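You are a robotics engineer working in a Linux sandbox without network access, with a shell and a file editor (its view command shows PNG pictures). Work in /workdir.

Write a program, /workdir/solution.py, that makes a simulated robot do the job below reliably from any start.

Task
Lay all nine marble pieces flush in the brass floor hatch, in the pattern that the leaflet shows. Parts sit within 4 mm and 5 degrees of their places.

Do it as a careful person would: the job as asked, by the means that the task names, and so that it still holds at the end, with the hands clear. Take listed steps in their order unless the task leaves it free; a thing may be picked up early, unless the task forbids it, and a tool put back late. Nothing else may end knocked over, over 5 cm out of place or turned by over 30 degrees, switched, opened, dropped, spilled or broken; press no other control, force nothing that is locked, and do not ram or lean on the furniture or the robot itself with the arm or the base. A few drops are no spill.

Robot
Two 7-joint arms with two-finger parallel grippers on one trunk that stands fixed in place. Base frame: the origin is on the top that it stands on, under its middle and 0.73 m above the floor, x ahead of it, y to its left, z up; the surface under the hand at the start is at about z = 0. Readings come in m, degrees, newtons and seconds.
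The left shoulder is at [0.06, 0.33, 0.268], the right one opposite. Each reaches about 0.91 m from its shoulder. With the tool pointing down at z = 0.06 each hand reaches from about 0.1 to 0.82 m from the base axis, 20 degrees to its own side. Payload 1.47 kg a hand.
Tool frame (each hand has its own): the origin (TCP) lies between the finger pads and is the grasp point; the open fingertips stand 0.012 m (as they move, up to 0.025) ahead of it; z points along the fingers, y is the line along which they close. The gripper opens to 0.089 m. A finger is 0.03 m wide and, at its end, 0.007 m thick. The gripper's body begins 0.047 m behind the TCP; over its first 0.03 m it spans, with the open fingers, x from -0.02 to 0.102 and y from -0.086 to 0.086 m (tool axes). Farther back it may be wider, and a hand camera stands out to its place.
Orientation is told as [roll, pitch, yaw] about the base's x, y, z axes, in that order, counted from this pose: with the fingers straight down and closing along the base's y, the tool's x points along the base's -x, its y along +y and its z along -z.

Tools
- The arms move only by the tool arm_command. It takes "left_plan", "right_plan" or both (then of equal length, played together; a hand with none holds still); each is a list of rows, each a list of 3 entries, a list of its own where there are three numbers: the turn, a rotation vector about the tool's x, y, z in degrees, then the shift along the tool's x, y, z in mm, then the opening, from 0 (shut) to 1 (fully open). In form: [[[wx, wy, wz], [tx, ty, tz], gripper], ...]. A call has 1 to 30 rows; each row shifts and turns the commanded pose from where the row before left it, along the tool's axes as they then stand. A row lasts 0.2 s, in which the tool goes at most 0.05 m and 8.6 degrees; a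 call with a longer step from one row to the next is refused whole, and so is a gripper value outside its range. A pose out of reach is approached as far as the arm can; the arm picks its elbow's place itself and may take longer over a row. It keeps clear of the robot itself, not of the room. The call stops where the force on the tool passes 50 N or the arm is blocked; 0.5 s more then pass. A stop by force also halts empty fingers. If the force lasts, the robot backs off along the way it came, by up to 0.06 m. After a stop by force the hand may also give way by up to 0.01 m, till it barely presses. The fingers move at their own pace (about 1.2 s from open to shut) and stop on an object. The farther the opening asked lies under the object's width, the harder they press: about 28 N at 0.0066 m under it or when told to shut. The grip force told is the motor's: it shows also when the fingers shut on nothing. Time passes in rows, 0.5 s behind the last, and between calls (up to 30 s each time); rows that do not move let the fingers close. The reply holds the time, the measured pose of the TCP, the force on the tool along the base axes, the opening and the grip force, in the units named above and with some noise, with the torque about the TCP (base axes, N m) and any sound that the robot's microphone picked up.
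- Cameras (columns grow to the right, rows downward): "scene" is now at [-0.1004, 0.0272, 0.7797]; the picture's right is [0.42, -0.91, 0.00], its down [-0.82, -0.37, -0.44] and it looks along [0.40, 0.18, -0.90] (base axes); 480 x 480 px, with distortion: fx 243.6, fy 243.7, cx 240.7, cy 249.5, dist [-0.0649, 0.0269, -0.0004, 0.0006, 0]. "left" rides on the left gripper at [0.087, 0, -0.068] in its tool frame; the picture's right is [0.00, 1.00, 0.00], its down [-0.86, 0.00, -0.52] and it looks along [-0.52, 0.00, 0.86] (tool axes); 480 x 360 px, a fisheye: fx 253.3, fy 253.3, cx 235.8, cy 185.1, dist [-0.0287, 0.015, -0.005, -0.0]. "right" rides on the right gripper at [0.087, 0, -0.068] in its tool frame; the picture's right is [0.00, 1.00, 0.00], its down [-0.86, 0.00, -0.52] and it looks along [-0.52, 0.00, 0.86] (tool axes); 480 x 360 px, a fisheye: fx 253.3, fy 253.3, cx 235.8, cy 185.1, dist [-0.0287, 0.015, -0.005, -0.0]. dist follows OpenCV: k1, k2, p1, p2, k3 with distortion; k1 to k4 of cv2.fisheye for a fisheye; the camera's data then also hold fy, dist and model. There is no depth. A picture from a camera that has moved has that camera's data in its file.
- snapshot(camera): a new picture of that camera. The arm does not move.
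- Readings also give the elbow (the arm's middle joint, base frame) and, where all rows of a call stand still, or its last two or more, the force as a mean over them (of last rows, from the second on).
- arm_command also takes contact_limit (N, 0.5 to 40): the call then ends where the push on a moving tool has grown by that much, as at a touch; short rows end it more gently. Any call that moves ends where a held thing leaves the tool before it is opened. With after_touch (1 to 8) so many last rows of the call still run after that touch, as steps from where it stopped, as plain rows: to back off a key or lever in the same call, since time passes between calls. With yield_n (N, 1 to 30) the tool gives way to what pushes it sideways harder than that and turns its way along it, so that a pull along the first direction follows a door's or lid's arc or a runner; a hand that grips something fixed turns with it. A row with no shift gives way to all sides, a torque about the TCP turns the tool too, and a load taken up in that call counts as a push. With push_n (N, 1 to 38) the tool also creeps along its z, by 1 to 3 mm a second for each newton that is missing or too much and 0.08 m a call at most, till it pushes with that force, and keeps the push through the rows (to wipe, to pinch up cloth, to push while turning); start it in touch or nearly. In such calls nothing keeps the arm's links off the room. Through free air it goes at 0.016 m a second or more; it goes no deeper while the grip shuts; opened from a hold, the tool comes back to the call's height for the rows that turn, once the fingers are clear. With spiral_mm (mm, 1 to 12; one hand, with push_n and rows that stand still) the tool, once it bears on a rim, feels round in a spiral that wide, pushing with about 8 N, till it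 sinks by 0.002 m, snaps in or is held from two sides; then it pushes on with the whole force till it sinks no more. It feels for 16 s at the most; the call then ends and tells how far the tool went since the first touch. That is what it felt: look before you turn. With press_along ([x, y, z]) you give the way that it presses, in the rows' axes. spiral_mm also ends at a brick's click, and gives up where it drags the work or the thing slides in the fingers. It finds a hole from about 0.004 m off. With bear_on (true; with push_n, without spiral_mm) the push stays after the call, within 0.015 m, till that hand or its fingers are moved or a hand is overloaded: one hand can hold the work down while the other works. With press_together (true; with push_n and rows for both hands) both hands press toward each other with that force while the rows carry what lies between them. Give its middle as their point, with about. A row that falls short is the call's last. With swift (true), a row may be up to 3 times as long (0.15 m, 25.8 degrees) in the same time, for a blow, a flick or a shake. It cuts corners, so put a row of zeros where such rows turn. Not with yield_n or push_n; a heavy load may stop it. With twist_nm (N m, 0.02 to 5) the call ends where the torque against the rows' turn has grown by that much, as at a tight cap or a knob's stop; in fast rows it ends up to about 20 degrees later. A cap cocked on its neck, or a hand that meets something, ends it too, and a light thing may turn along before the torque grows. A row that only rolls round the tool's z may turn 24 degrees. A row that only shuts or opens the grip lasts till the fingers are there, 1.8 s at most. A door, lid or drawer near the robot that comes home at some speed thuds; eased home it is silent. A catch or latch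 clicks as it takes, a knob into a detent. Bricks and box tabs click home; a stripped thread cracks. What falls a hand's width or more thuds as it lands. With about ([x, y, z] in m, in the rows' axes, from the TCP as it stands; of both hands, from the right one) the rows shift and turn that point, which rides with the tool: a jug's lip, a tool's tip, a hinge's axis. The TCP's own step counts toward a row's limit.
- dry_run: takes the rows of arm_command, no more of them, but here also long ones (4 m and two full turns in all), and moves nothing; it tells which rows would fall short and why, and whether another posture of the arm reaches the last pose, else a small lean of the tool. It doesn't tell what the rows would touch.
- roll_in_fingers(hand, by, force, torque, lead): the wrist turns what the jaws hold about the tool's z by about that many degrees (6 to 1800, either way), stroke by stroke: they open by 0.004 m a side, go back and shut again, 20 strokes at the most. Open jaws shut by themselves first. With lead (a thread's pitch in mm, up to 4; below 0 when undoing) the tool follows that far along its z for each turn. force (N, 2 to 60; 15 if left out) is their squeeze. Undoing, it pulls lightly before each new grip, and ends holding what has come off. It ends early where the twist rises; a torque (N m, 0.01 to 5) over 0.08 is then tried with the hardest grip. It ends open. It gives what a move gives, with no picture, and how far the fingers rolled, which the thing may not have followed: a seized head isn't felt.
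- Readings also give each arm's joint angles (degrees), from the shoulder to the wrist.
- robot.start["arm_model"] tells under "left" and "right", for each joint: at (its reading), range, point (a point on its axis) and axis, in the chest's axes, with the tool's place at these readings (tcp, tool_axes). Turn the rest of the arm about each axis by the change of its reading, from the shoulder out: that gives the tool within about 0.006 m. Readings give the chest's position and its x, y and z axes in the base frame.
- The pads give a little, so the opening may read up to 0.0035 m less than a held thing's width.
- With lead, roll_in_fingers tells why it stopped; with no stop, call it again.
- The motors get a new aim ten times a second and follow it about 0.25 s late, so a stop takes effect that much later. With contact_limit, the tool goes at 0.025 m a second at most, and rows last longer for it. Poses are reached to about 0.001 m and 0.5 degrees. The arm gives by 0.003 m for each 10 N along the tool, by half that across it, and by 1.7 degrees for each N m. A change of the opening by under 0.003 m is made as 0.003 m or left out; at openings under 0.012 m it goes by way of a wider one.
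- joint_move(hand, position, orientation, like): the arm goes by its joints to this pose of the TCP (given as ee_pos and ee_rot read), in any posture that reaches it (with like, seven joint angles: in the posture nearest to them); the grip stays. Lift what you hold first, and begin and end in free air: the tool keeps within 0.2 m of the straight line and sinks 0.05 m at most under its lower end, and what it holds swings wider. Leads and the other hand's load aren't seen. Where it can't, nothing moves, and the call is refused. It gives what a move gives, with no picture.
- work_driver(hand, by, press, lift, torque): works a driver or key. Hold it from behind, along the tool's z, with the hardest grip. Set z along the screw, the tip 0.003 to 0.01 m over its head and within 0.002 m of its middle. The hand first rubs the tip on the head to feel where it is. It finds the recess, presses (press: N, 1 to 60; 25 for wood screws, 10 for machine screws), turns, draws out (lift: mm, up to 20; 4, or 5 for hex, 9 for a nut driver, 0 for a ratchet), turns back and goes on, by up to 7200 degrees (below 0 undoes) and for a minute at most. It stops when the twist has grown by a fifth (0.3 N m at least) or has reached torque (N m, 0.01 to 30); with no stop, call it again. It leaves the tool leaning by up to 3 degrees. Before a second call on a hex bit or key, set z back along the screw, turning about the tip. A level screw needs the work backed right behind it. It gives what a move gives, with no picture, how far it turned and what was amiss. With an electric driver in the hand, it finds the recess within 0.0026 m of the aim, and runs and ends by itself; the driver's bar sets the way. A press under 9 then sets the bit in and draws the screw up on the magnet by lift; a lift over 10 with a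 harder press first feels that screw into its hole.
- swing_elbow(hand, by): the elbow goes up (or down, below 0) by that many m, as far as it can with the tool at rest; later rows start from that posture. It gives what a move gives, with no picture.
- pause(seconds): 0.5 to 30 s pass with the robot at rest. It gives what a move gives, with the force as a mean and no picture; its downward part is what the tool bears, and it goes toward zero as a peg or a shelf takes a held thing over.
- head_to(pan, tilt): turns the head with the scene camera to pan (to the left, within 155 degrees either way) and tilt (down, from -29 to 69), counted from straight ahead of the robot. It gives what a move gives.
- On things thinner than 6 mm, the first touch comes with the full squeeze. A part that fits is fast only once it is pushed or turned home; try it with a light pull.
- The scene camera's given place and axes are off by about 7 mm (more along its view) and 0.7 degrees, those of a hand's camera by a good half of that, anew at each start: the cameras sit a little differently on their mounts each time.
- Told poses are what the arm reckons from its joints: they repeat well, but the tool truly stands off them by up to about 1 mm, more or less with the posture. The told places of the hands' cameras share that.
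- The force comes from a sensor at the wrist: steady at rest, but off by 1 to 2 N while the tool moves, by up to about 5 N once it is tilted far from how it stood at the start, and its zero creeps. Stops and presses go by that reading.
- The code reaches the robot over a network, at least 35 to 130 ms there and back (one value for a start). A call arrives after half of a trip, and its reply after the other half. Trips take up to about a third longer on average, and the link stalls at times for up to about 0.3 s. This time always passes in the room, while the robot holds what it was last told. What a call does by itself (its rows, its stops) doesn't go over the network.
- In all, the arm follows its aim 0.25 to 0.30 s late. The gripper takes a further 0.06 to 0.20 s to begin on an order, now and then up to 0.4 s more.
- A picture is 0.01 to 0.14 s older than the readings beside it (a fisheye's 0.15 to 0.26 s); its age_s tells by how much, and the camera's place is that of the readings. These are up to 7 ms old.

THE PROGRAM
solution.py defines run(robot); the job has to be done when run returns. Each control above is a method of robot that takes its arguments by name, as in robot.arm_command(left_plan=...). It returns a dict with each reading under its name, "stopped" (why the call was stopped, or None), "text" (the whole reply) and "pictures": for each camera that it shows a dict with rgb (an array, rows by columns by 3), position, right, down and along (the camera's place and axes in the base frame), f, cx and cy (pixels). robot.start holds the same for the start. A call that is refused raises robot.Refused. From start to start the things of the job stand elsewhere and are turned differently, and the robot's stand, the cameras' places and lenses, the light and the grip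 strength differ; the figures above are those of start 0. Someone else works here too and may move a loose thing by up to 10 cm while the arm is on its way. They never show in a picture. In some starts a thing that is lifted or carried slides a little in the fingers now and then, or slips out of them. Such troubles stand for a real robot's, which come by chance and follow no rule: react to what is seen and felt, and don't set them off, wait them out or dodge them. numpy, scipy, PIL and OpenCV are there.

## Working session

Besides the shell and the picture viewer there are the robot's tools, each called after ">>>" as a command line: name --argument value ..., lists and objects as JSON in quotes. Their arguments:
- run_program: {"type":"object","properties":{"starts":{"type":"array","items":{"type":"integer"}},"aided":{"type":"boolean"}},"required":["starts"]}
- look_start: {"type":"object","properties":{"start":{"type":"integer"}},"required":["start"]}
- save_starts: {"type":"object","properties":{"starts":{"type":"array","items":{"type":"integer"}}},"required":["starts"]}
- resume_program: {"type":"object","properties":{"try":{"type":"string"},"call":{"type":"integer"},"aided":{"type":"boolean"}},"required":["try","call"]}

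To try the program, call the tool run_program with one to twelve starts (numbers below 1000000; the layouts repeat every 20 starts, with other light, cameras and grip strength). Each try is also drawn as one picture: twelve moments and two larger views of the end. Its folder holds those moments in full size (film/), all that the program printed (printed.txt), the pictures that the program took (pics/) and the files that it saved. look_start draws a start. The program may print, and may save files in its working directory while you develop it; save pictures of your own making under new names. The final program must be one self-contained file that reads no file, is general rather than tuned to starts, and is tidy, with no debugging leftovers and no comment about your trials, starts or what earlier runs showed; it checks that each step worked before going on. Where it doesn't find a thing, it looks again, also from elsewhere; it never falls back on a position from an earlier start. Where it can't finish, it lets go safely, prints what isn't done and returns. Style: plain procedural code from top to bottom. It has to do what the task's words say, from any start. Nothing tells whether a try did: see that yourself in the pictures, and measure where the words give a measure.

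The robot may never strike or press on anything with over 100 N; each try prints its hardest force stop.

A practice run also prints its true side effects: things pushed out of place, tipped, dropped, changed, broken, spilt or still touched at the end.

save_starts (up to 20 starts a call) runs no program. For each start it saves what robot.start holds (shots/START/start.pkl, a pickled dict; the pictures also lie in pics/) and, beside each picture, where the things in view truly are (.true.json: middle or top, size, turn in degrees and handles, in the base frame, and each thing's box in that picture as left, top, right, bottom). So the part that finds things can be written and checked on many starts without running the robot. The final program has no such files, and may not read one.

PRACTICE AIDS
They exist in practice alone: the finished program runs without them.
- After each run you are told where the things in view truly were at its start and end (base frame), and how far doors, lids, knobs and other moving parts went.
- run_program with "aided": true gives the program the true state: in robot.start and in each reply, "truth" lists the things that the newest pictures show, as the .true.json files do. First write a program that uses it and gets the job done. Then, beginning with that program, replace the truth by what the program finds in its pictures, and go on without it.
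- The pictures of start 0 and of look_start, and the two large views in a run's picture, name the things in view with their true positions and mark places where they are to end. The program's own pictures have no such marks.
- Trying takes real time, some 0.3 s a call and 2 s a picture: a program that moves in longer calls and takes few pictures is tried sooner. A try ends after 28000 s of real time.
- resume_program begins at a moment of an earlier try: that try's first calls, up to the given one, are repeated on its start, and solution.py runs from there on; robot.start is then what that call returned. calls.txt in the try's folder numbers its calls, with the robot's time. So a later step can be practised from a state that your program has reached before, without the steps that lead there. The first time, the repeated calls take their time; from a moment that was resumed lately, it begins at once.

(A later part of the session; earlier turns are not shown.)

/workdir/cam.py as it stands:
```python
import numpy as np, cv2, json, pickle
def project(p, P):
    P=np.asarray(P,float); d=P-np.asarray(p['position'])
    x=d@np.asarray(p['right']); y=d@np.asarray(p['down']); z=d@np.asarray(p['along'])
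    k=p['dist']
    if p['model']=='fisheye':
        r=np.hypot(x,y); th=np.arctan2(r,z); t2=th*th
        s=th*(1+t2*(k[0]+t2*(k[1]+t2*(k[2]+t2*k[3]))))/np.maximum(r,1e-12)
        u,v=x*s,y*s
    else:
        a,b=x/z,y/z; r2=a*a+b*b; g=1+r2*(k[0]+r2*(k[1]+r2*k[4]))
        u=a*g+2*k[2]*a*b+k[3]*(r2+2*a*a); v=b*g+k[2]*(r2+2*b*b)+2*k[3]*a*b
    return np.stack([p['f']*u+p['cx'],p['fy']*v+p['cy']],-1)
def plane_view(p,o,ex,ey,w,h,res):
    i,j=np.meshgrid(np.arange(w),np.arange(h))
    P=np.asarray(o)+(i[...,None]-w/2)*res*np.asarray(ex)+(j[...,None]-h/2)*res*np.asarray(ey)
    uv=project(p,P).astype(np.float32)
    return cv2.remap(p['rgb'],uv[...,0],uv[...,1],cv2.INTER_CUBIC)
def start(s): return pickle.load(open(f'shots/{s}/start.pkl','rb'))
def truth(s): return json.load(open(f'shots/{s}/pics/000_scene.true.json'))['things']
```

```bash
cd /workdir; cat > dims.py <<'E'
import numpy as np, cv2, pickle, sys
from scipy.spatial.transform import Rotation as Ro
from scipy.optimize import least_squares
from cam import project
from PIL import Image
def corrected(p,c):
    B=np.stack([p['right'],p['down'],p['along']],1); u,_,vt=np.linalg.svd(B); B=u@vt
    B2=B@Ro.from_rotvec(c[3:6]).as_matrix()
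    return dict(p,position=p['position']+B@c[:3],right=B2[:,0],down=B2[:,1],along=B2[:,2])
def sq(h,z): return np.array([[h,h,z],[-h,h,z],[-h,-h,z],[h,-h,z]])
def ring(V,n=20):
    t=np.linspace(0.06,0.94,n)[:,None]
    A=V;B=np.roll(V,-1,0)
    return (A[:,None]*(1-t)+B[:,None]*t).reshape(-1,3), np.repeat((B-A)/np.linalg.norm(B-A,axis=1)[:,None],n,0)
def edges(img,uv,nrm,rng):
    s=np.arange(-rng-1,rng+1.01,0.25); tg=nrm[:,::-1]*[1,-1]
    P=uv[:,None,None]+s[None,:,None,None]*nrm[:,None,None]+np.arange(-2,2.1)[None,None,:,None]*tg[:,None,None]
    P=P.astype(np.float32)
    v=cv2.remap(img,P[...,0].reshape(len(uv),-1),P[...,1].reshape(len(uv),-1),cv2.INTER_CUBIC).reshape(len(uv),len(s),5,3).mean(2)
    g=np.linalg.norm(v[:,4:]-v[:,:-4],axis=2); s=s[2:-2]
    k=np.argmax(g[:,1:-1],1)+1; i=np.arange(len(uv))
    a,b,c=g[i,k-1],g[i,k],g[i,k+1]
    ok=(b>=a)&(b>=c)&(b>6)
    return s[k]+0.25*0.5*(a-c)/np.minimum(a-2*b+c,-1e-6),ok
def hatch_pts(x):
    ho,hi,zt,zf,zb=x[4:9]
    R=Ro.from_euler('z',x[3]).as_matrix(); out=[]
    for h,z in [(ho,0),(hi,0),(hi,-zf),(ho,-zb)]:
        P,T=ring(sq(h,z)); out.append((P@R.T+x[:3],T@R.T))
    return np.vstack([o[0] for o in out]),np.vstack([o[1] for o in out])
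def solve(L,hand,H,yaw):
    V=[l for l in L if l['hand']==hand and l['tag']=='hatch']
    x=np.array([H[0],H[1],0.022,np.radians(yaw),0.081,0.076,0,0.016,0.022,0,0,0,0,0,0]+[0]*3*len(V),float)
    kind=np.repeat(np.arange(4),80)
    def cam(x,i):
        p=corrected(V[i]['pic'],x[9:15]); p['position']=p['position']+x[15+3*i:18+3*i]; return p
    for it,rng in enumerate([12,10,8,5,3,2,1.5,1.5]):
        obs=[]
        P,T=hatch_pts(x)
        for i,v in enumerate(V):
            p=cam(x,i); uv=project(p,P); t=project(p,P+T*1e-4)-uv; t/=np.linalg.norm(t,axis=1)[:,None]; n=t[:,::-1]*[1,-1]
            img=v['pic']['rgb'].astype(np.float32)
            if it<3:
                f=img; img=np.repeat((np.clip((f[...,0]-f[...,2])/(f.sum(2)+20),0.08,0.2)*1000)[...,None],3,2).astype(np.float32)
            d,ok=edges(img,uv,n,rng)
            out=np.cross(T,[0,0,1]); e=p['position']-P; e/=np.linalg.norm(e,axis=1)[:,None]; facing=(out*e).sum(1)
            ok&=(uv[:,0]>5)&(uv[:,0]<475)&(uv[:,1]>5)&(uv[:,1]<355)&~((uv[:,1]>228)&(np.abs(np.abs(uv[:,0]-240)-130)<50))
            if it<3: ok&=np.where(facing>0,kind==3,kind==0)
            else: ok&=np.where(kind==2,facing<-0.15,np.where(kind==3,facing>0.15,True))&(np.abs(facing)>0.1)
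            obs.append((np.where(ok)[0],(uv+d[:,None]*n)[ok],n[ok]))
        x0=np.array([0,0,0.022,0,0.081,0.076,0,0.016,0.022]+[0]*(len(x)-9))
        sg=np.array([9,9,0.001,99]+([1e-6]*5 if it<3 else [.002,.002,1,.002,.002])+[.004]*3+[.01]*3+[1e-6 if it<4 else 0.0004]*3*len(V))
        def res(x):
            P,_=hatch_pts(x)
            return np.concatenate([((project(cam(x,i),P[k])-q)*n).sum(1)/0.3 for i,(k,q,n) in enumerate(obs)]+[(x-x0)/sg])
        r=least_squares(res,x,loss='soft_l1' if it<4 else 'cauchy',x_scale=1e-3); x=r.x
    e=res(x)[:-len(x)]*0.3
    print(hand,'n',len(e),'mad px',np.median(np.abs(e)).round(3),'pos',(x[:3]*1000).round(2),np.degrees(x[3]).round(2),'outer,inner,depth,height',(x[[4,5]]*2000).round(2),(x[7:9]*1000).round(2),'cam',(x[9:12]*1000).round(2),np.degrees(x[12:15]).round(2))
    print((x[15:].reshape(-1,3)*1000).round(2).T)
    return x
if __name__=='__main__':
    L=pickle.load(open('runs/005_start1/log.pkl','rb'))
    for h in ['left','right']: solve(L,h,[0.302,0.162],-4)
E
python3 dims.py
```

```text
left n 1329 mad px 0.18 pos [302.21 160.71  22.04] -3.95 outer,inner,depth,height [161.55 151.88] [17.26 22.  ] cam [1.62 1.77 2.13] [-0.    0.02  0.  ]
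[[ 0.14 -0.11  0.33  0.02 -0.14  0.1  -0.03 -0.28]
 [-0.28  0.31 -0.01 -0.27 -0.05 -0.09  0.19  0.23]
 [-0.09 -0.06 -0.31  0.38  0.13 -0.07  0.1  -0.02]]
right n 1283 mad px 0.183 pos [302.23 162.1   21.89] -3.72 outer,inner,depth,height [161.91 151.77] [16.65 -0.59] cam [-0.11  0.37 -5.46] [-0.09  0.15  0.14]
[[-0.07  0.09 -0.08  0.08 -0.09  0.    0.14 -0.08]
 [ 0.3  -0.06 -0.05  0.16 -0.18 -0.08 -0.17  0.9 ]
 [ 0.12 -0.22 -0.29  0.01 -0.13  0.06  0.13  0.56]]
```

```bash
cd /workdir; mkdir -p src; cat > src/a_geom.py <<'E'
"""Lays the nine marble pieces in the brass floor hatch, in the leaflet's order and pattern.

Lengths are in metres, angles in degrees, poses are 4 x 4 matrices in the base frame.
"""
import cv2
import numpy as np
from scipy.spatial.transform import Rotation

MM = 0.001
THICK = 16 * MM
RIM_TOP = 22 * MM
RIM_OUTER = 81 * MM
RIM_INNER = 76 * MM
STRIP = MM * np.array([[-74.3, -12.2], [74.3, -12.2], [49.9, 12.2], [-49.9, 12.2]])
TILE = MM * np.array([[24.7, 24.7], [-24.7, 24.7], [-24.7, -6.0], [-6.0, -24.7], [24.7, -24.7]])
SQUARE = np.array([[1.0, 1.0], [-1.0, 1.0], [-1.0, -1.0], [1.0, -1.0]])
OUTLINE = {"strip": STRIP, "white": TILE, "black": TILE, "diamond": 13.1 * MM * SQUARE}


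# ---------------------------------------------------------------- poses and outlines

def pose(x=0.0, y=0.0, z=0.0, yaw=0.0, pitch=0.0, roll=0.0):
    T = np.eye(4)
    T[:3, :3] = Rotation.from_euler("xyz", [roll, pitch, yaw], degrees=True).as_matrix()
    T[:3, 3] = x, y, z
    return T


def nudge(step):
    """The pose of a shift (first three numbers) and a rotation vector in radians (last three)."""
    T = np.eye(4)
    T[:3, :3] = Rotation.from_rotvec(step[3:]).as_matrix()
    T[:3, 3] = step[:3]
    return T


def step_of(T):
    return np.concatenate([T[:3, 3], Rotation.from_matrix(T[:3, :3]).as_rotvec()])


def inverse(T):
    return np.linalg.inv(T)


def apply(T, points):
    return points @ T[:3, :3].T + T[:3, 3]


def unit(v):
    return v / np.maximum(np.linalg.norm(v, axis=-1, keepdims=True), 1e-12)


def wrap(angle, period=360):
    return (angle + period / 2) % period - period / 2


def yaw_of(T):
    return np.degrees(np.arctan2(T[1, 0], T[0, 0]))


def tilt_of(T):
    return np.degrees(np.arccos(min(1.0, abs(T[2, 2]))))


def at_height(outline, z):
    return np.column_stack([outline, np.full(len(outline), z)])


def corners(kind):
    return np.vstack([at_height(OUTLINE[kind], z) for z in (THICK / 2, -THICK / 2)])


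def side_normals(outline):
    along = unit(np.roll(outline, -1, 0) - outline)
    return np.column_stack([along[:, 1], -along[:, 0]])


def along_outline(outline, spacing, margin=0.0):
    """Evenly spaced points on a closed outline, each with the number of its side."""
    points, sides = [], []
    for i, (a, b) in enumerate(zip(outline, np.roll(outline, -1, 0))):
        length = np.linalg.norm(b - a)
        count = max(3, int(length / spacing))
        points.append(a + np.linspace(margin, length - margin, count)[:, None] * (b - a) / length)
        sides += [i] * count
    return np.vstack(points), np.array(sides)
E
cat > src/b_fit.py <<'E'


# ---------------------------------------------------------------- edge models

def edge_ring(outline, z, face, spacing, inward=False):
    """Rows of (point, direction, normal of the level face, normal of the side face) round an outline."""
    points, sides = along_outline(outline, spacing, 2.5 * MM)
    normal = at_height(side_normals(outline)[sides], 0.0)
    level = np.tile([0.0, 0.0, face], (len(points), 1))
    return np.stack([at_height(points, z), np.cross([0, 0, 1], normal), level, -normal if inward else normal], 1)


def piece_edges(kind):
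    spacing = {"strip": 4 * MM, "diamond": 2 * MM}.get(kind, 3 * MM)
    return np.vstack([edge_ring(OUTLINE[kind], face * THICK / 2, face, spacing) for face in (1, -1)])


EDGES = {kind: piece_edges(kind) for kind in OUTLINE}
EDGES["hatch"] = np.vstack([edge_ring(RIM_OUTER * SQUARE, 0.0, 1, 5 * MM),
                            edge_ring(RIM_INNER * SQUARE, 0.0, 1, 5 * MM, inward=True),
                            edge_ring(RIM_OUTER * SQUARE, -RIM_TOP, -1, 10 * MM)])


# ---------------------------------------------------------------- pictures

def to_pixels(view, points):
    """Projects base frame points through the view's lens."""
    local = (points - view["pose"][:3, 3]) @ view["pose"][:3, :3]
    x, y, z = local[..., 0], local[..., 1], local[..., 2]
    k = view["dist"]
    if view["model"] == "fisheye":
        radius = np.maximum(np.hypot(x, y), 1e-9)
        angle = np.arctan2(radius, z)
        a2 = angle * angle
        scale = angle * (1 + a2 * (k[0] + a2 * (k[1] + a2 * (k[2] + a2 * k[3])))) / radius
        u, v = x * scale, y * scale
    else:
        a, b = x / np.maximum(z, 1e-3), y / np.maximum(z, 1e-3)
        r2 = a * a + b * b
        scale = 1 + r2 * (k[0] + r2 * (k[1] + r2 * k[4]))
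        u = a * scale + 2 * k[2] * a * b + k[3] * (r2 + 2 * a * a)
        v = b * scale + 2 * k[3] * a * b + k[2] * (r2 + 2 * b * b)
    return np.stack([view["f"] * u + view["cx"], view["fy"] * v + view["cy"]], -1)


def sample(image, pixels, how=cv2.INTER_LINEAR):
    flat = np.clip(pixels, -999, 9999).astype(np.float32).reshape(len(pixels), -1, 2)
    return cv2.remap(image, flat, None, how).reshape(pixels.shape[:-1] + image.shape[2:])


def cover(view, points, margin=3):
    """The view with the convex body spanned by the points blanked out."""
    pairs = points[:, None, None] + np.linspace(0, 1, 5)[:, None] * (points[None, :, None] - points[:, None, None])
    hull = cv2.convexHull(np.round(to_pixels(view, pairs.reshape(-1, 3))).astype(np.int32))
    clear = view["clear"].copy()
    cv2.fillConvexPoly(clear, hull, 0)
    cv2.polylines(clear, [hull], True, 0, 2 * margin)
    return dict(view, clear=clear)


def fingertip_reach(width):
    """How far the fingertips stand ahead of the TCP; the jaws swing on 55 mm links."""
    return np.sqrt((55 * MM) ** 2 - ((width - 19 * MM) / 2) ** 2) - 30 * MM


def box(xs, ys, zs):
    return np.array([[x, y, z] for x in xs for y in ys for z in zs])


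def finger_boxes(width):
    """Boxes in the tool frame round each finger's pad and round its knuckle."""
    tip, boxes = fingertip_reach(width), []
    for side in (1, -1):
        inner = side * width / 2
        boxes.append(box([-16 * MM, 16 * MM], [inner, inner + side * 8 * MM], [tip, tip - 40 * MM]))
        boxes.append(np.vstack([box([-18 * MM, 18 * MM], [inner, inner + side * 16 * MM], [tip - 30 * MM]),
                                box([-20 * MM, 20 * MM], [side * 15 * MM, inner + side * 50 * MM], [-47 * MM])]))
    return boxes


def make_view(picture, mount=np.eye(4), tool=None, width=None):
    """A picture with its camera's pose and a mask of the pixels that show the room."""
    camera = np.eye(4)
    camera[:3, :3] = Rotation.from_matrix(np.column_stack([picture[k] for k in ("right", "down", "along")])).as_matrix()
    camera[:3, 3] = picture["position"]
    rows, columns = picture["rgb"].shape[:2]
    clear = np.zeros((rows, columns), np.uint8)
    clear[4:-4, 4:-4] = 1
    view = {key: picture[key] for key in ("f", "fy", "cx", "cy", "dist", "model")}
    view.update(pose=camera @ mount, image=picture["rgb"].astype(np.float32), clear=clear, tool=tool)
    if tool is not None:
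        v, u = np.mgrid[:rows, :columns]
        clear[(np.hypot(u - view["cx"], v - view["cy"]) > 245) | (v > rows - 30)] = 0
        for body in finger_boxes(width):
            view = cover(view, apply(tool, body), 4)
    return view


# ---------------------------------------------------------------- fitting a model to edges

PROFILE_STEP = 0.5


def trace(view, edges, T, reach):
    """Looks across each visible model edge.

    Gives the edge strength at offsets of -reach to reach pixels, and how many pixels the edge
    moves for a small step of the model's pose and of the camera's pose.
    """
    points = apply(T, edges[:, 0])
    to_eye = unit(view["pose"][:3, 3] - points) @ T[:3, :3]
    level, side = (to_eye * edges[:, 2]).sum(1), (to_eye * edges[:, 3]).sum(1)
    pixels = to_pixels(view, points)
    seen = ((level > 0) | (side > 0.12)) & (sample(view["clear"], pixels[:, None], cv2.INTER_NEAREST)[:, 0] > 0)
    if not seen.any():
        return np.zeros((0, int(2 * reach / PROFILE_STEP) + 1)), np.zeros((0, 6)), np.zeros((0, 6)), edges[:0]
    points, pixels, edges = points[seen], pixels[seen], edges[seen]
    slope = np.stack([to_pixels(view, points + 1e-4 * axis) - pixels for axis in T[:3, :3].T], 2) / 1e-4
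    tangent = unit(np.einsum("nij,nj->ni", slope, edges[:, 1]))
    normal = tangent[:, ::-1] * [1, -1]
    offsets = np.arange(-reach - 1, reach + 1.01, PROFILE_STEP)
    grid = (pixels[:, None, None] + offsets[:, None, None] * normal[:, None, None]
            + np.arange(-2, 3)[:, None] * tangent[:, None, None])
    colour = np.sqrt(np.maximum(sample(view["image"], grid, cv2.INTER_CUBIC).mean(2), 0) + 10)
    strength = np.linalg.norm(colour[:, 4:] - colour[:, :-4], axis=2)
    pull = np.einsum("ni,nij->nj", normal, slope)
    by_model = np.hstack([pull, np.cross(edges[:, 0], pull)])
    in_camera = inverse(view["pose"]) @ T
    pull = pull @ in_camera[:3, :3].T
    by_camera = -np.hstack([pull, np.cross(apply(in_camera, edges[:, 0]), pull)])
    return strength, by_model, by_camera, edges


def peaks(strength):
    """The strength at its local maxima, and their offsets in pixels."""
    before, middle, after = strength[:, :-2], strength[:, 1:-1], strength[:, 2:]
    height = np.where((middle >= before) & (middle > after), middle, 0.0)
    fine = 0.5 * (before - after) / np.minimum(before - 2 * middle + after, -1e-6)
    offset = (np.arange(middle.shape[1]) - middle.shape[1] // 2 + np.clip(fine, -1, 1)) * PROFILE_STEP
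    return height, offset


def weight_of(height):
    """Counts a clear edge as 1 and grain as 0."""
    return height ** 2 / (height ** 2 + 0.6 ** 2)


def nearest_edges(strength):
    """For each profile the offset of the edge that belongs to it, and how clear that edge is."""
    height, offset = peaks(strength)
    best = np.argmax(weight_of(height) * np.exp(-offset ** 2 / 4.5), 1)
    rows = np.arange(len(best))
    return offset[rows, best], weight_of(height[rows, best])


def search_step(traces, spread, pixel_tolerance, random):
    """The pose step, among many drawn within the spread, that lays most of the model on edges."""
    height, _ = peaks(np.vstack([t[0] for t in traces]))
    slopes = np.vstack([t[1] for t in traces])
    bins = np.arange(height.shape[1])
    bell = np.exp(-0.5 * ((bins[:, None] - bins) * PROFILE_STEP / pixel_tolerance) ** 2)
    reward = np.pad((weight_of(height)[:, None, :] * bell).max(2), ((0, 0), (1, 1)))
    rows = np.arange(len(reward))

    def score(steps):
        columns = np.rint(steps @ slopes.T / PROFILE_STEP).astype(int) + reward.shape[1] // 2
        return reward[rows, np.clip(columns, 0, reward.shape[1] - 1)].mean(1) - 0.002 * ((steps / spread) ** 2).sum(1)

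    steps = random.normal(size=(1500, 6)) * spread
    steps[0] = 0
    for scale in (0.5, 0.35, 0.25, 0.15, 0.1, 0.05):
        best = steps[np.argsort(-score(steps))[:40]]
        scatter = random.normal(size=(600, 6)) * spread * scale * (random.random((600, 6)) < 0.6)
        steps = np.vstack([best, np.repeat(best, 15, 0) + scatter])
    return steps[np.argmax(score(steps))]


def fit(views, edges, guess, shift, turn, tilt, lift=None):
    """Fits a model to the views, from a guess that is good to about the given shift and angles.

    Gives the pose and the share of the model's visible edges that the pictures bear out.
    """
    spread = np.array([shift, shift, shift if lift is None else lift, *np.radians([tilt, tilt, turn])]) + 1e-6
    random = np.random.default_rng(0)
    T = guess
    for scale, tolerance in ((1.0, 1.5), (0.4, 0.9)):
        slopes = np.vstack([trace(view, edges, T, 1)[1] for view in views])
        if len(slopes) < 12:
            return guess, 0.0
        reach = int(np.clip(3 * np.linalg.norm(slopes * spread * scale, axis=1).mean(), 3, 30))
        T = T @ nudge(search_step([trace(view, edges, T, reach) for view in views], spread * scale, tolerance, random))
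    for _ in range(6):
        traces = [trace(view, edges, T, 3) for view in views]
        slopes = np.vstack([t[1] for t in traces])
        if len(slopes) < 12:
            return guess, 0.0
        offset, clarity = nearest_edges(np.vstack([t[0] for t in traces]))
        weight = clarity / (1 + (offset / 0.6) ** 2)
        drift = step_of(inverse(guess) @ T)
        T = T @ nudge(np.linalg.solve(slopes.T * weight @ slopes + np.diag(1 / spread ** 2),
                                      slopes.T @ (weight * offset) - drift / spread ** 2))
    return T, float(np.mean(clarity * np.exp(-offset ** 2 / 2)))


def fit_mount(views, hatch):
    """Finds how a hand camera truly sits on its mount from several views of the hatch."""
    own = [hatch.copy() for _ in views]
    mount = np.eye(4)
    own = [fit([view], EDGES["hatch"], hatch, 4 * MM, 1.0, 0.3) for view in views]
    usable = [(view, T) for view, (T, support) in zip(views, own) if support > 0.4]
    if len(usable) < 3:
        return None
    rows, wanted = [], []
    for view, T in usable:
        strength, by_model, by_camera, _ = trace(view, EDGES["hatch"], T, 3)
        offset, clarity = nearest_edges(strength)
        weight = np.sqrt(clarity / (1 + (offset / 0.6) ** 2))
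        rows.append(np.hstack([by_model, by_camera]) * weight[:, None])
        wanted.append((offset + by_model @ step_of(inverse(hatch) @ T)) * weight)
    spread = np.array([0.02, 0.02, 0.5 * MM, 1e-5, 1e-5, 0.1] + [4 * MM] * 3 + [0.007] * 3)
    step = np.linalg.lstsq(np.vstack(rows + [np.diag(3 / spread)]), np.concatenate(wanted + [np.zeros(12)]), rcond=None)[0]
    return nudge(step[6:]), hatch @ nudge(step[:6])
E
cat > dev.py <<'E'
import pickle,glob,time,json
from PIL import Image
for f in sorted(glob.glob('/workdir/src/[a-z]_*.py')): exec(compile(open(f).read(),f,'exec'))
DOWN=np.diag([-1.,1,-1,1])
def tool_of(r,h):
    a=r[h+'_ee_rot']; return pose(*r[h+'_ee_pos'],yaw=a[2],pitch=a[1],roll=a[0])@DOWN
def lview(l,mount=np.eye(4)):
    h=l['hand']
    if h=='scene': return make_view(l['pic'])
    return make_view(l['pic'],mount,tool_of(l['r'],h),l['r'][h+'_gripper_width'])
def draw(view,items,S=3,crop=None,mask=True):
    im=cv2.resize(view['image'],None,fx=S,fy=S,interpolation=cv2.INTER_CUBIC).clip(0,255).astype(np.uint8)
    if mask:
        c,_=cv2.findContours(cv2.resize(view['clear'],None,fx=S,fy=S,interpolation=cv2.INTER_NEAREST),cv2.RETR_LIST,cv2.CHAIN_APPROX_NONE); cv2.drawContours(im,c,-1,(0,160,255),1)
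    for edges,T in items:
        e=trace(view,edges,T,3)[3]
        for u in to_pixels(view,apply(T,e[:,0])): cv2.circle(im,tuple(np.round(((u+0.5)*S-0.5)*8).astype(int)),8,(0,255,0),-1,cv2.LINE_AA,3)
    if crop:
        u=(to_pixels(view,items[0][1][:3,3])*S).astype(int); im=np.pad(im,((crop,crop),(crop,crop),(0,0))); u=np.clip(u,0,[im.shape[1]-2*crop,im.shape[0]-2*crop]); im=im[u[1]:u[1]+2*crop,u[0]:u[0]+2*crop]
    return im
def sheet(ims,n,name='v/a.png'):
    ims=list(ims); ims+=[ims[0]*0]*(-len(ims)%n)
    Image.fromarray(np.vstack([np.hstack(ims[i:i+n]) for i in range(0,len(ims),n)])).save('/workdir/'+name)
def desc(T):
    e=Rotation.from_matrix(T[:3,:3]).as_euler('xyz',degrees=True)
    return '[%.2f %.2f %.2f] yaw %.2f roll %.2f pitch %.2f'%(*(T[:3,3]*1000),e[2],e[0],e[1])
KIND={'amber border strip':'strip','white marble tile':'white','black marble tile':'black','amber diamond':'diamond'}
E
cat > t1.py <<'E'
from dev import *
L=pickle.load(open('runs/005_start1/log.pkl','rb'))
ims=[]
for h in ['left','right']:
    V=[l for l in L if l['hand']==h]
    t=time.time(); m,H=fit_mount([lview(l) for l in V],pose(.302,.162,RIM_TOP,-4)); print(h,desc(m),desc(H),time.time()-t)
    vs=[lview(l,m) for l in V]
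    for v in vs:
        T,s=fit([v],EDGES['hatch'],H,2*MM,1,0.1); print('   ',desc(T),round(s,2))
    for th in V[0]['truth']:
        if th['name'] in KIND:
            k=KIND[th['name']]; best=[]
            for dy in ([0,90,180,270] if k in('white','black') else [0,180] if k=='strip' else [0]):
                T,s=fit([vs[0],vs[4]],EDGES[k],pose(*th['centre'],th['yaw']+dy),2*MM,3,6); best.append((s,dy,T))
            s,dy,T=max(best,key=lambda b:b[0]); print(k,th['centre'],th['yaw'],th['tilt'],dy,desc(T),[round(b[0],2) for b in best])
            if h=='right': ims+=[draw(vs[0],[(EDGES[k],T)],4,160),draw(vs[4],[(EDGES[k],T)],4,160)]
sheet(ims,6)
E
python3 t1.py
```

```text
left [1.81 1.59 1.76] yaw -0.00 roll -0.12 pitch -0.04 [302.15 160.66 22.01] yaw -3.96 roll -0.00 pitch -0.00 0.39331579208374023
    [302.01 160.95 22.23] yaw -3.91 roll 0.00 pitch -0.01 0.95
    [302.05 160.41 22.12] yaw -3.96 roll 0.00 pitch -0.00 0.91
    [301.95 160.79 22.14] yaw -4.00 roll -0.02 pitch 0.01 0.87
    [302.15 160.64 21.89] yaw -4.00 roll 0.06 pitch 0.03 0.84
    [302.45 160.85 21.61] yaw -3.90 roll 0.02 pitch -0.02 0.89
    [301.97 160.81 22.18] yaw -3.93 roll -0.00 pitch -0.01 0.93
    [302.09 160.65 21.84] yaw -4.06 roll -0.02 pitch 0.02 0.85
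    [302.38 160.51 21.92] yaw -3.91 roll 0.01 pitch 0.02 0.89
strip [0.23, 0.367, 0.016] -90.0 0 0 [231.36 367.01 15.23] yaw -90.53 roll -1.71 pitch -0.07 [0.83, 0.53]
white [0.222, 0.013, 0.016] 115.0 0 0 [222.39 12.12 14.84] yaw 114.34 roll 0.36 pitch 0.67 [0.96, 0.7, 0.69, 0.75]
strip [0.286, 0.367, 0.016] 90.0 0 0 [288.09 366.84 15.37] yaw 89.47 roll -1.79 pitch -0.07 [0.89, 0.62]
black [0.34, -0.109, 0.016] 135.0 0 0 [339.96 -109.87 14.50] yaw 135.99 roll -0.88 pitch -0.54 [0.82, 0.65, 0.66, 0.69]
strip [0.342, 0.366, 0.016] -90.0 0 0 [343.91 365.21 16.24] yaw -90.51 roll 1.93 pitch -0.10 [0.92, 0.66]
white [0.389, -0.013, 0.016] -71.0 0 0 [388.10 -14.30 15.99] yaw -70.51 roll 1.16 pitch -0.30 [0.83, 0.67, 0.67, 0.62]
strip [0.398, 0.366, 0.016] -90.0 0 0 [398.53 364.38 16.69] yaw -90.37 roll -2.85 pitch 0.03 [0.89, 0.74]
black [0.191, -0.139, 0.013] -99.0 11 0 [191.00 -139.00 13.00] yaw -99.00 roll 0.00 pitch 0.00 [0.0, 0.0, 0.0, 0.0]
diamond [0.282, -0.019, 0.016] 169.0 0 0 [282.75 -20.01 14.73] yaw 168.38 roll 0.78 pitch 1.04 [0.9]
right [-0.48 0.08 -6.01] yaw 0.19 roll -0.26 pitch 0.22 [302.21 162.14 21.93] yaw -3.72 roll 0.00 pitch -0.00 0.3485894203186035
    [302.04 161.88 22.27] yaw -3.69 roll 0.00 pitch -0.02 0.92
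    [301.89 162.12 22.42] yaw -3.71 roll -0.00 pitch -0.00 0.9
    [302.43 162.27 22.14] yaw -3.79 roll -0.01 pitch 0.01 0.87
    [301.96 162.06 22.41] yaw -3.69 roll -0.01 pitch -0.06 0.82
    [302.15 161.98 20.88] yaw -3.70 roll 0.01 pitch 0.04 0.82
    [302.12 162.14 22.04] yaw -3.77 roll 0.00 pitch -0.02 0.91
    [302.27 162.19 21.78] yaw -3.63 roll -0.02 pitch -0.01 0.81
    [302.77 161.99 20.58] yaw -3.74 roll 0.07 pitch 0.03 0.77
strip [0.23, 0.367, 0.016] -90.0 0 0 [230.47 366.71 16.14] yaw -90.26 roll -2.16 pitch -0.22 [0.89, 0.66]
white [0.222, 0.013, 0.016] 115.0 0 0 [223.05 14.39 17.71] yaw 114.49 roll 0.45 pitch 0.50 [0.87, 0.67, 0.7, 0.72]
strip [0.286, 0.367, 0.016] 90.0 0 0 [286.55 366.27 16.56] yaw 89.76 roll 2.08 pitch 0.28 [0.85, 0.63]
black [0.34, -0.109, 0.016] 135.0 0 0 [340.29 -108.16 16.10] yaw 137.87 roll -3.74 pitch -0.54 [0.73, 0.54, 0.57, 0.58]
strip [0.342, 0.366, 0.016] -90.0 0 0 [342.85 365.80 16.63] yaw -90.40 roll 1.92 pitch -0.31 [0.82, 0.63]
white [0.389, -0.013, 0.016] -71.0 0 0 [388.69 -12.88 16.88] yaw -71.20 roll 0.11 pitch -1.05 [0.78, 0.64, 0.66, 0.6]
strip [0.398, 0.366, 0.016] -90.0 0 0 [398.07 365.81 16.33] yaw -90.21 roll -0.72 pitch -0.17 [0.95, 0.84]
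black [0.191, -0.139, 0.013] -99.0 11 0 [191.00 -139.00 13.00] yaw -99.00 roll 0.00 pitch 0.00 [0.0, 0.0, 0.0, 0.0]
diamond [0.282, -0.019, 0.016] 169.0 0 0 [283.56 -19.50 14.70] yaw 168.28 roll 1.60 pitch 1.07 [0.84]
```

View /workdir/v/a.png

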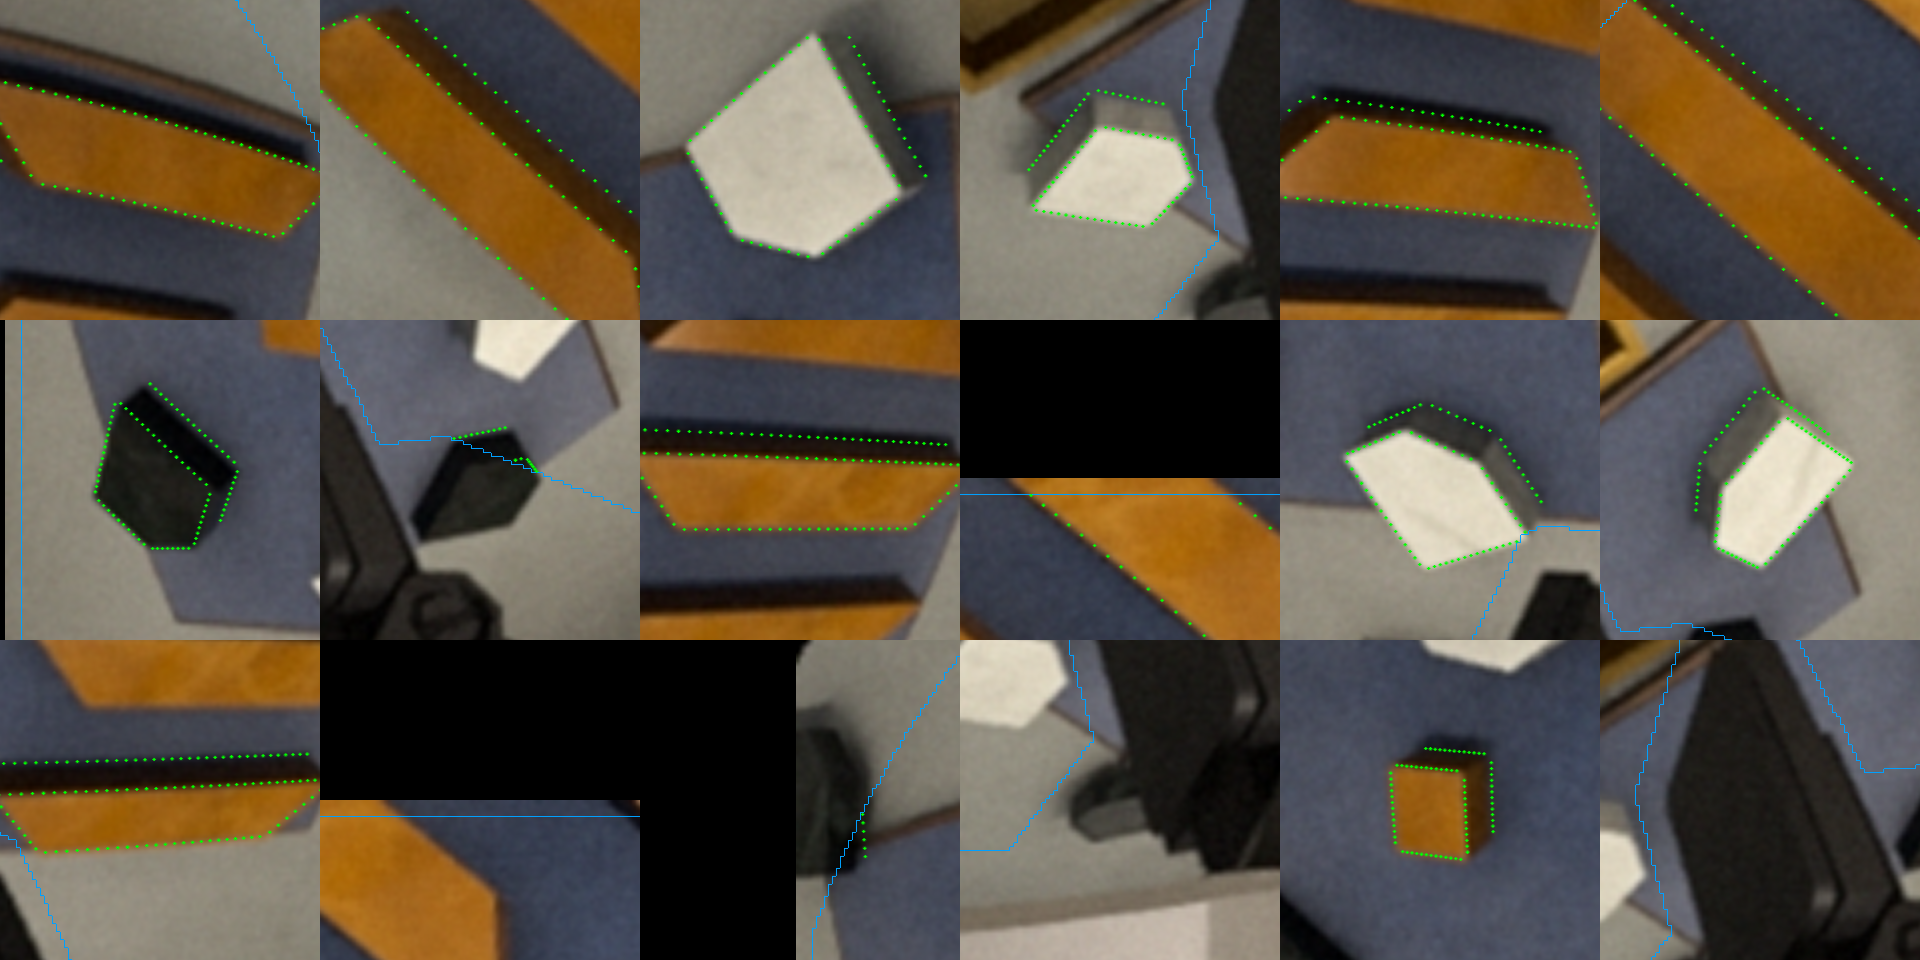

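```bash
cd /workdir; cat > t2.py <<'E'
from dev import *
from cam import start,truth
ims=[]
for s,c in [(0,'scene'),(1,'right'),(3,'right'),(0,'right'),(1,'left'),(8,'right')]:
    st=start(s); L=[t for t in truth(s) if t['name']=='leaflet'][0]
    v=make_view(st['pictures'][c]); T=pose(L['centre'][0],L['centre'][1],0,L['yaw']+90)@pose(-0.0965)
    im=draw(v,[],2,mask=False)[:720]
    for back in [0.135]:
        P=np.array([[0,-.21,0],[0,.21,0],[back,.21,.265],[back,-.21,.265],[0,-.21,0],[0.193,-.21,0],[back,-.21,.265]])
        for a,b in zip(P,P[1:]):
            for u in to_pixels(v,apply(T,np.linspace(a,b,30))): cv2.circle(im,tuple(np.round(u*2+.5).astype(int)),1,(0,255,0),-1)
    ims.append(im)
sheet(ims[:4],2)
E
python3 t2.py
```

```text
(no output)
```

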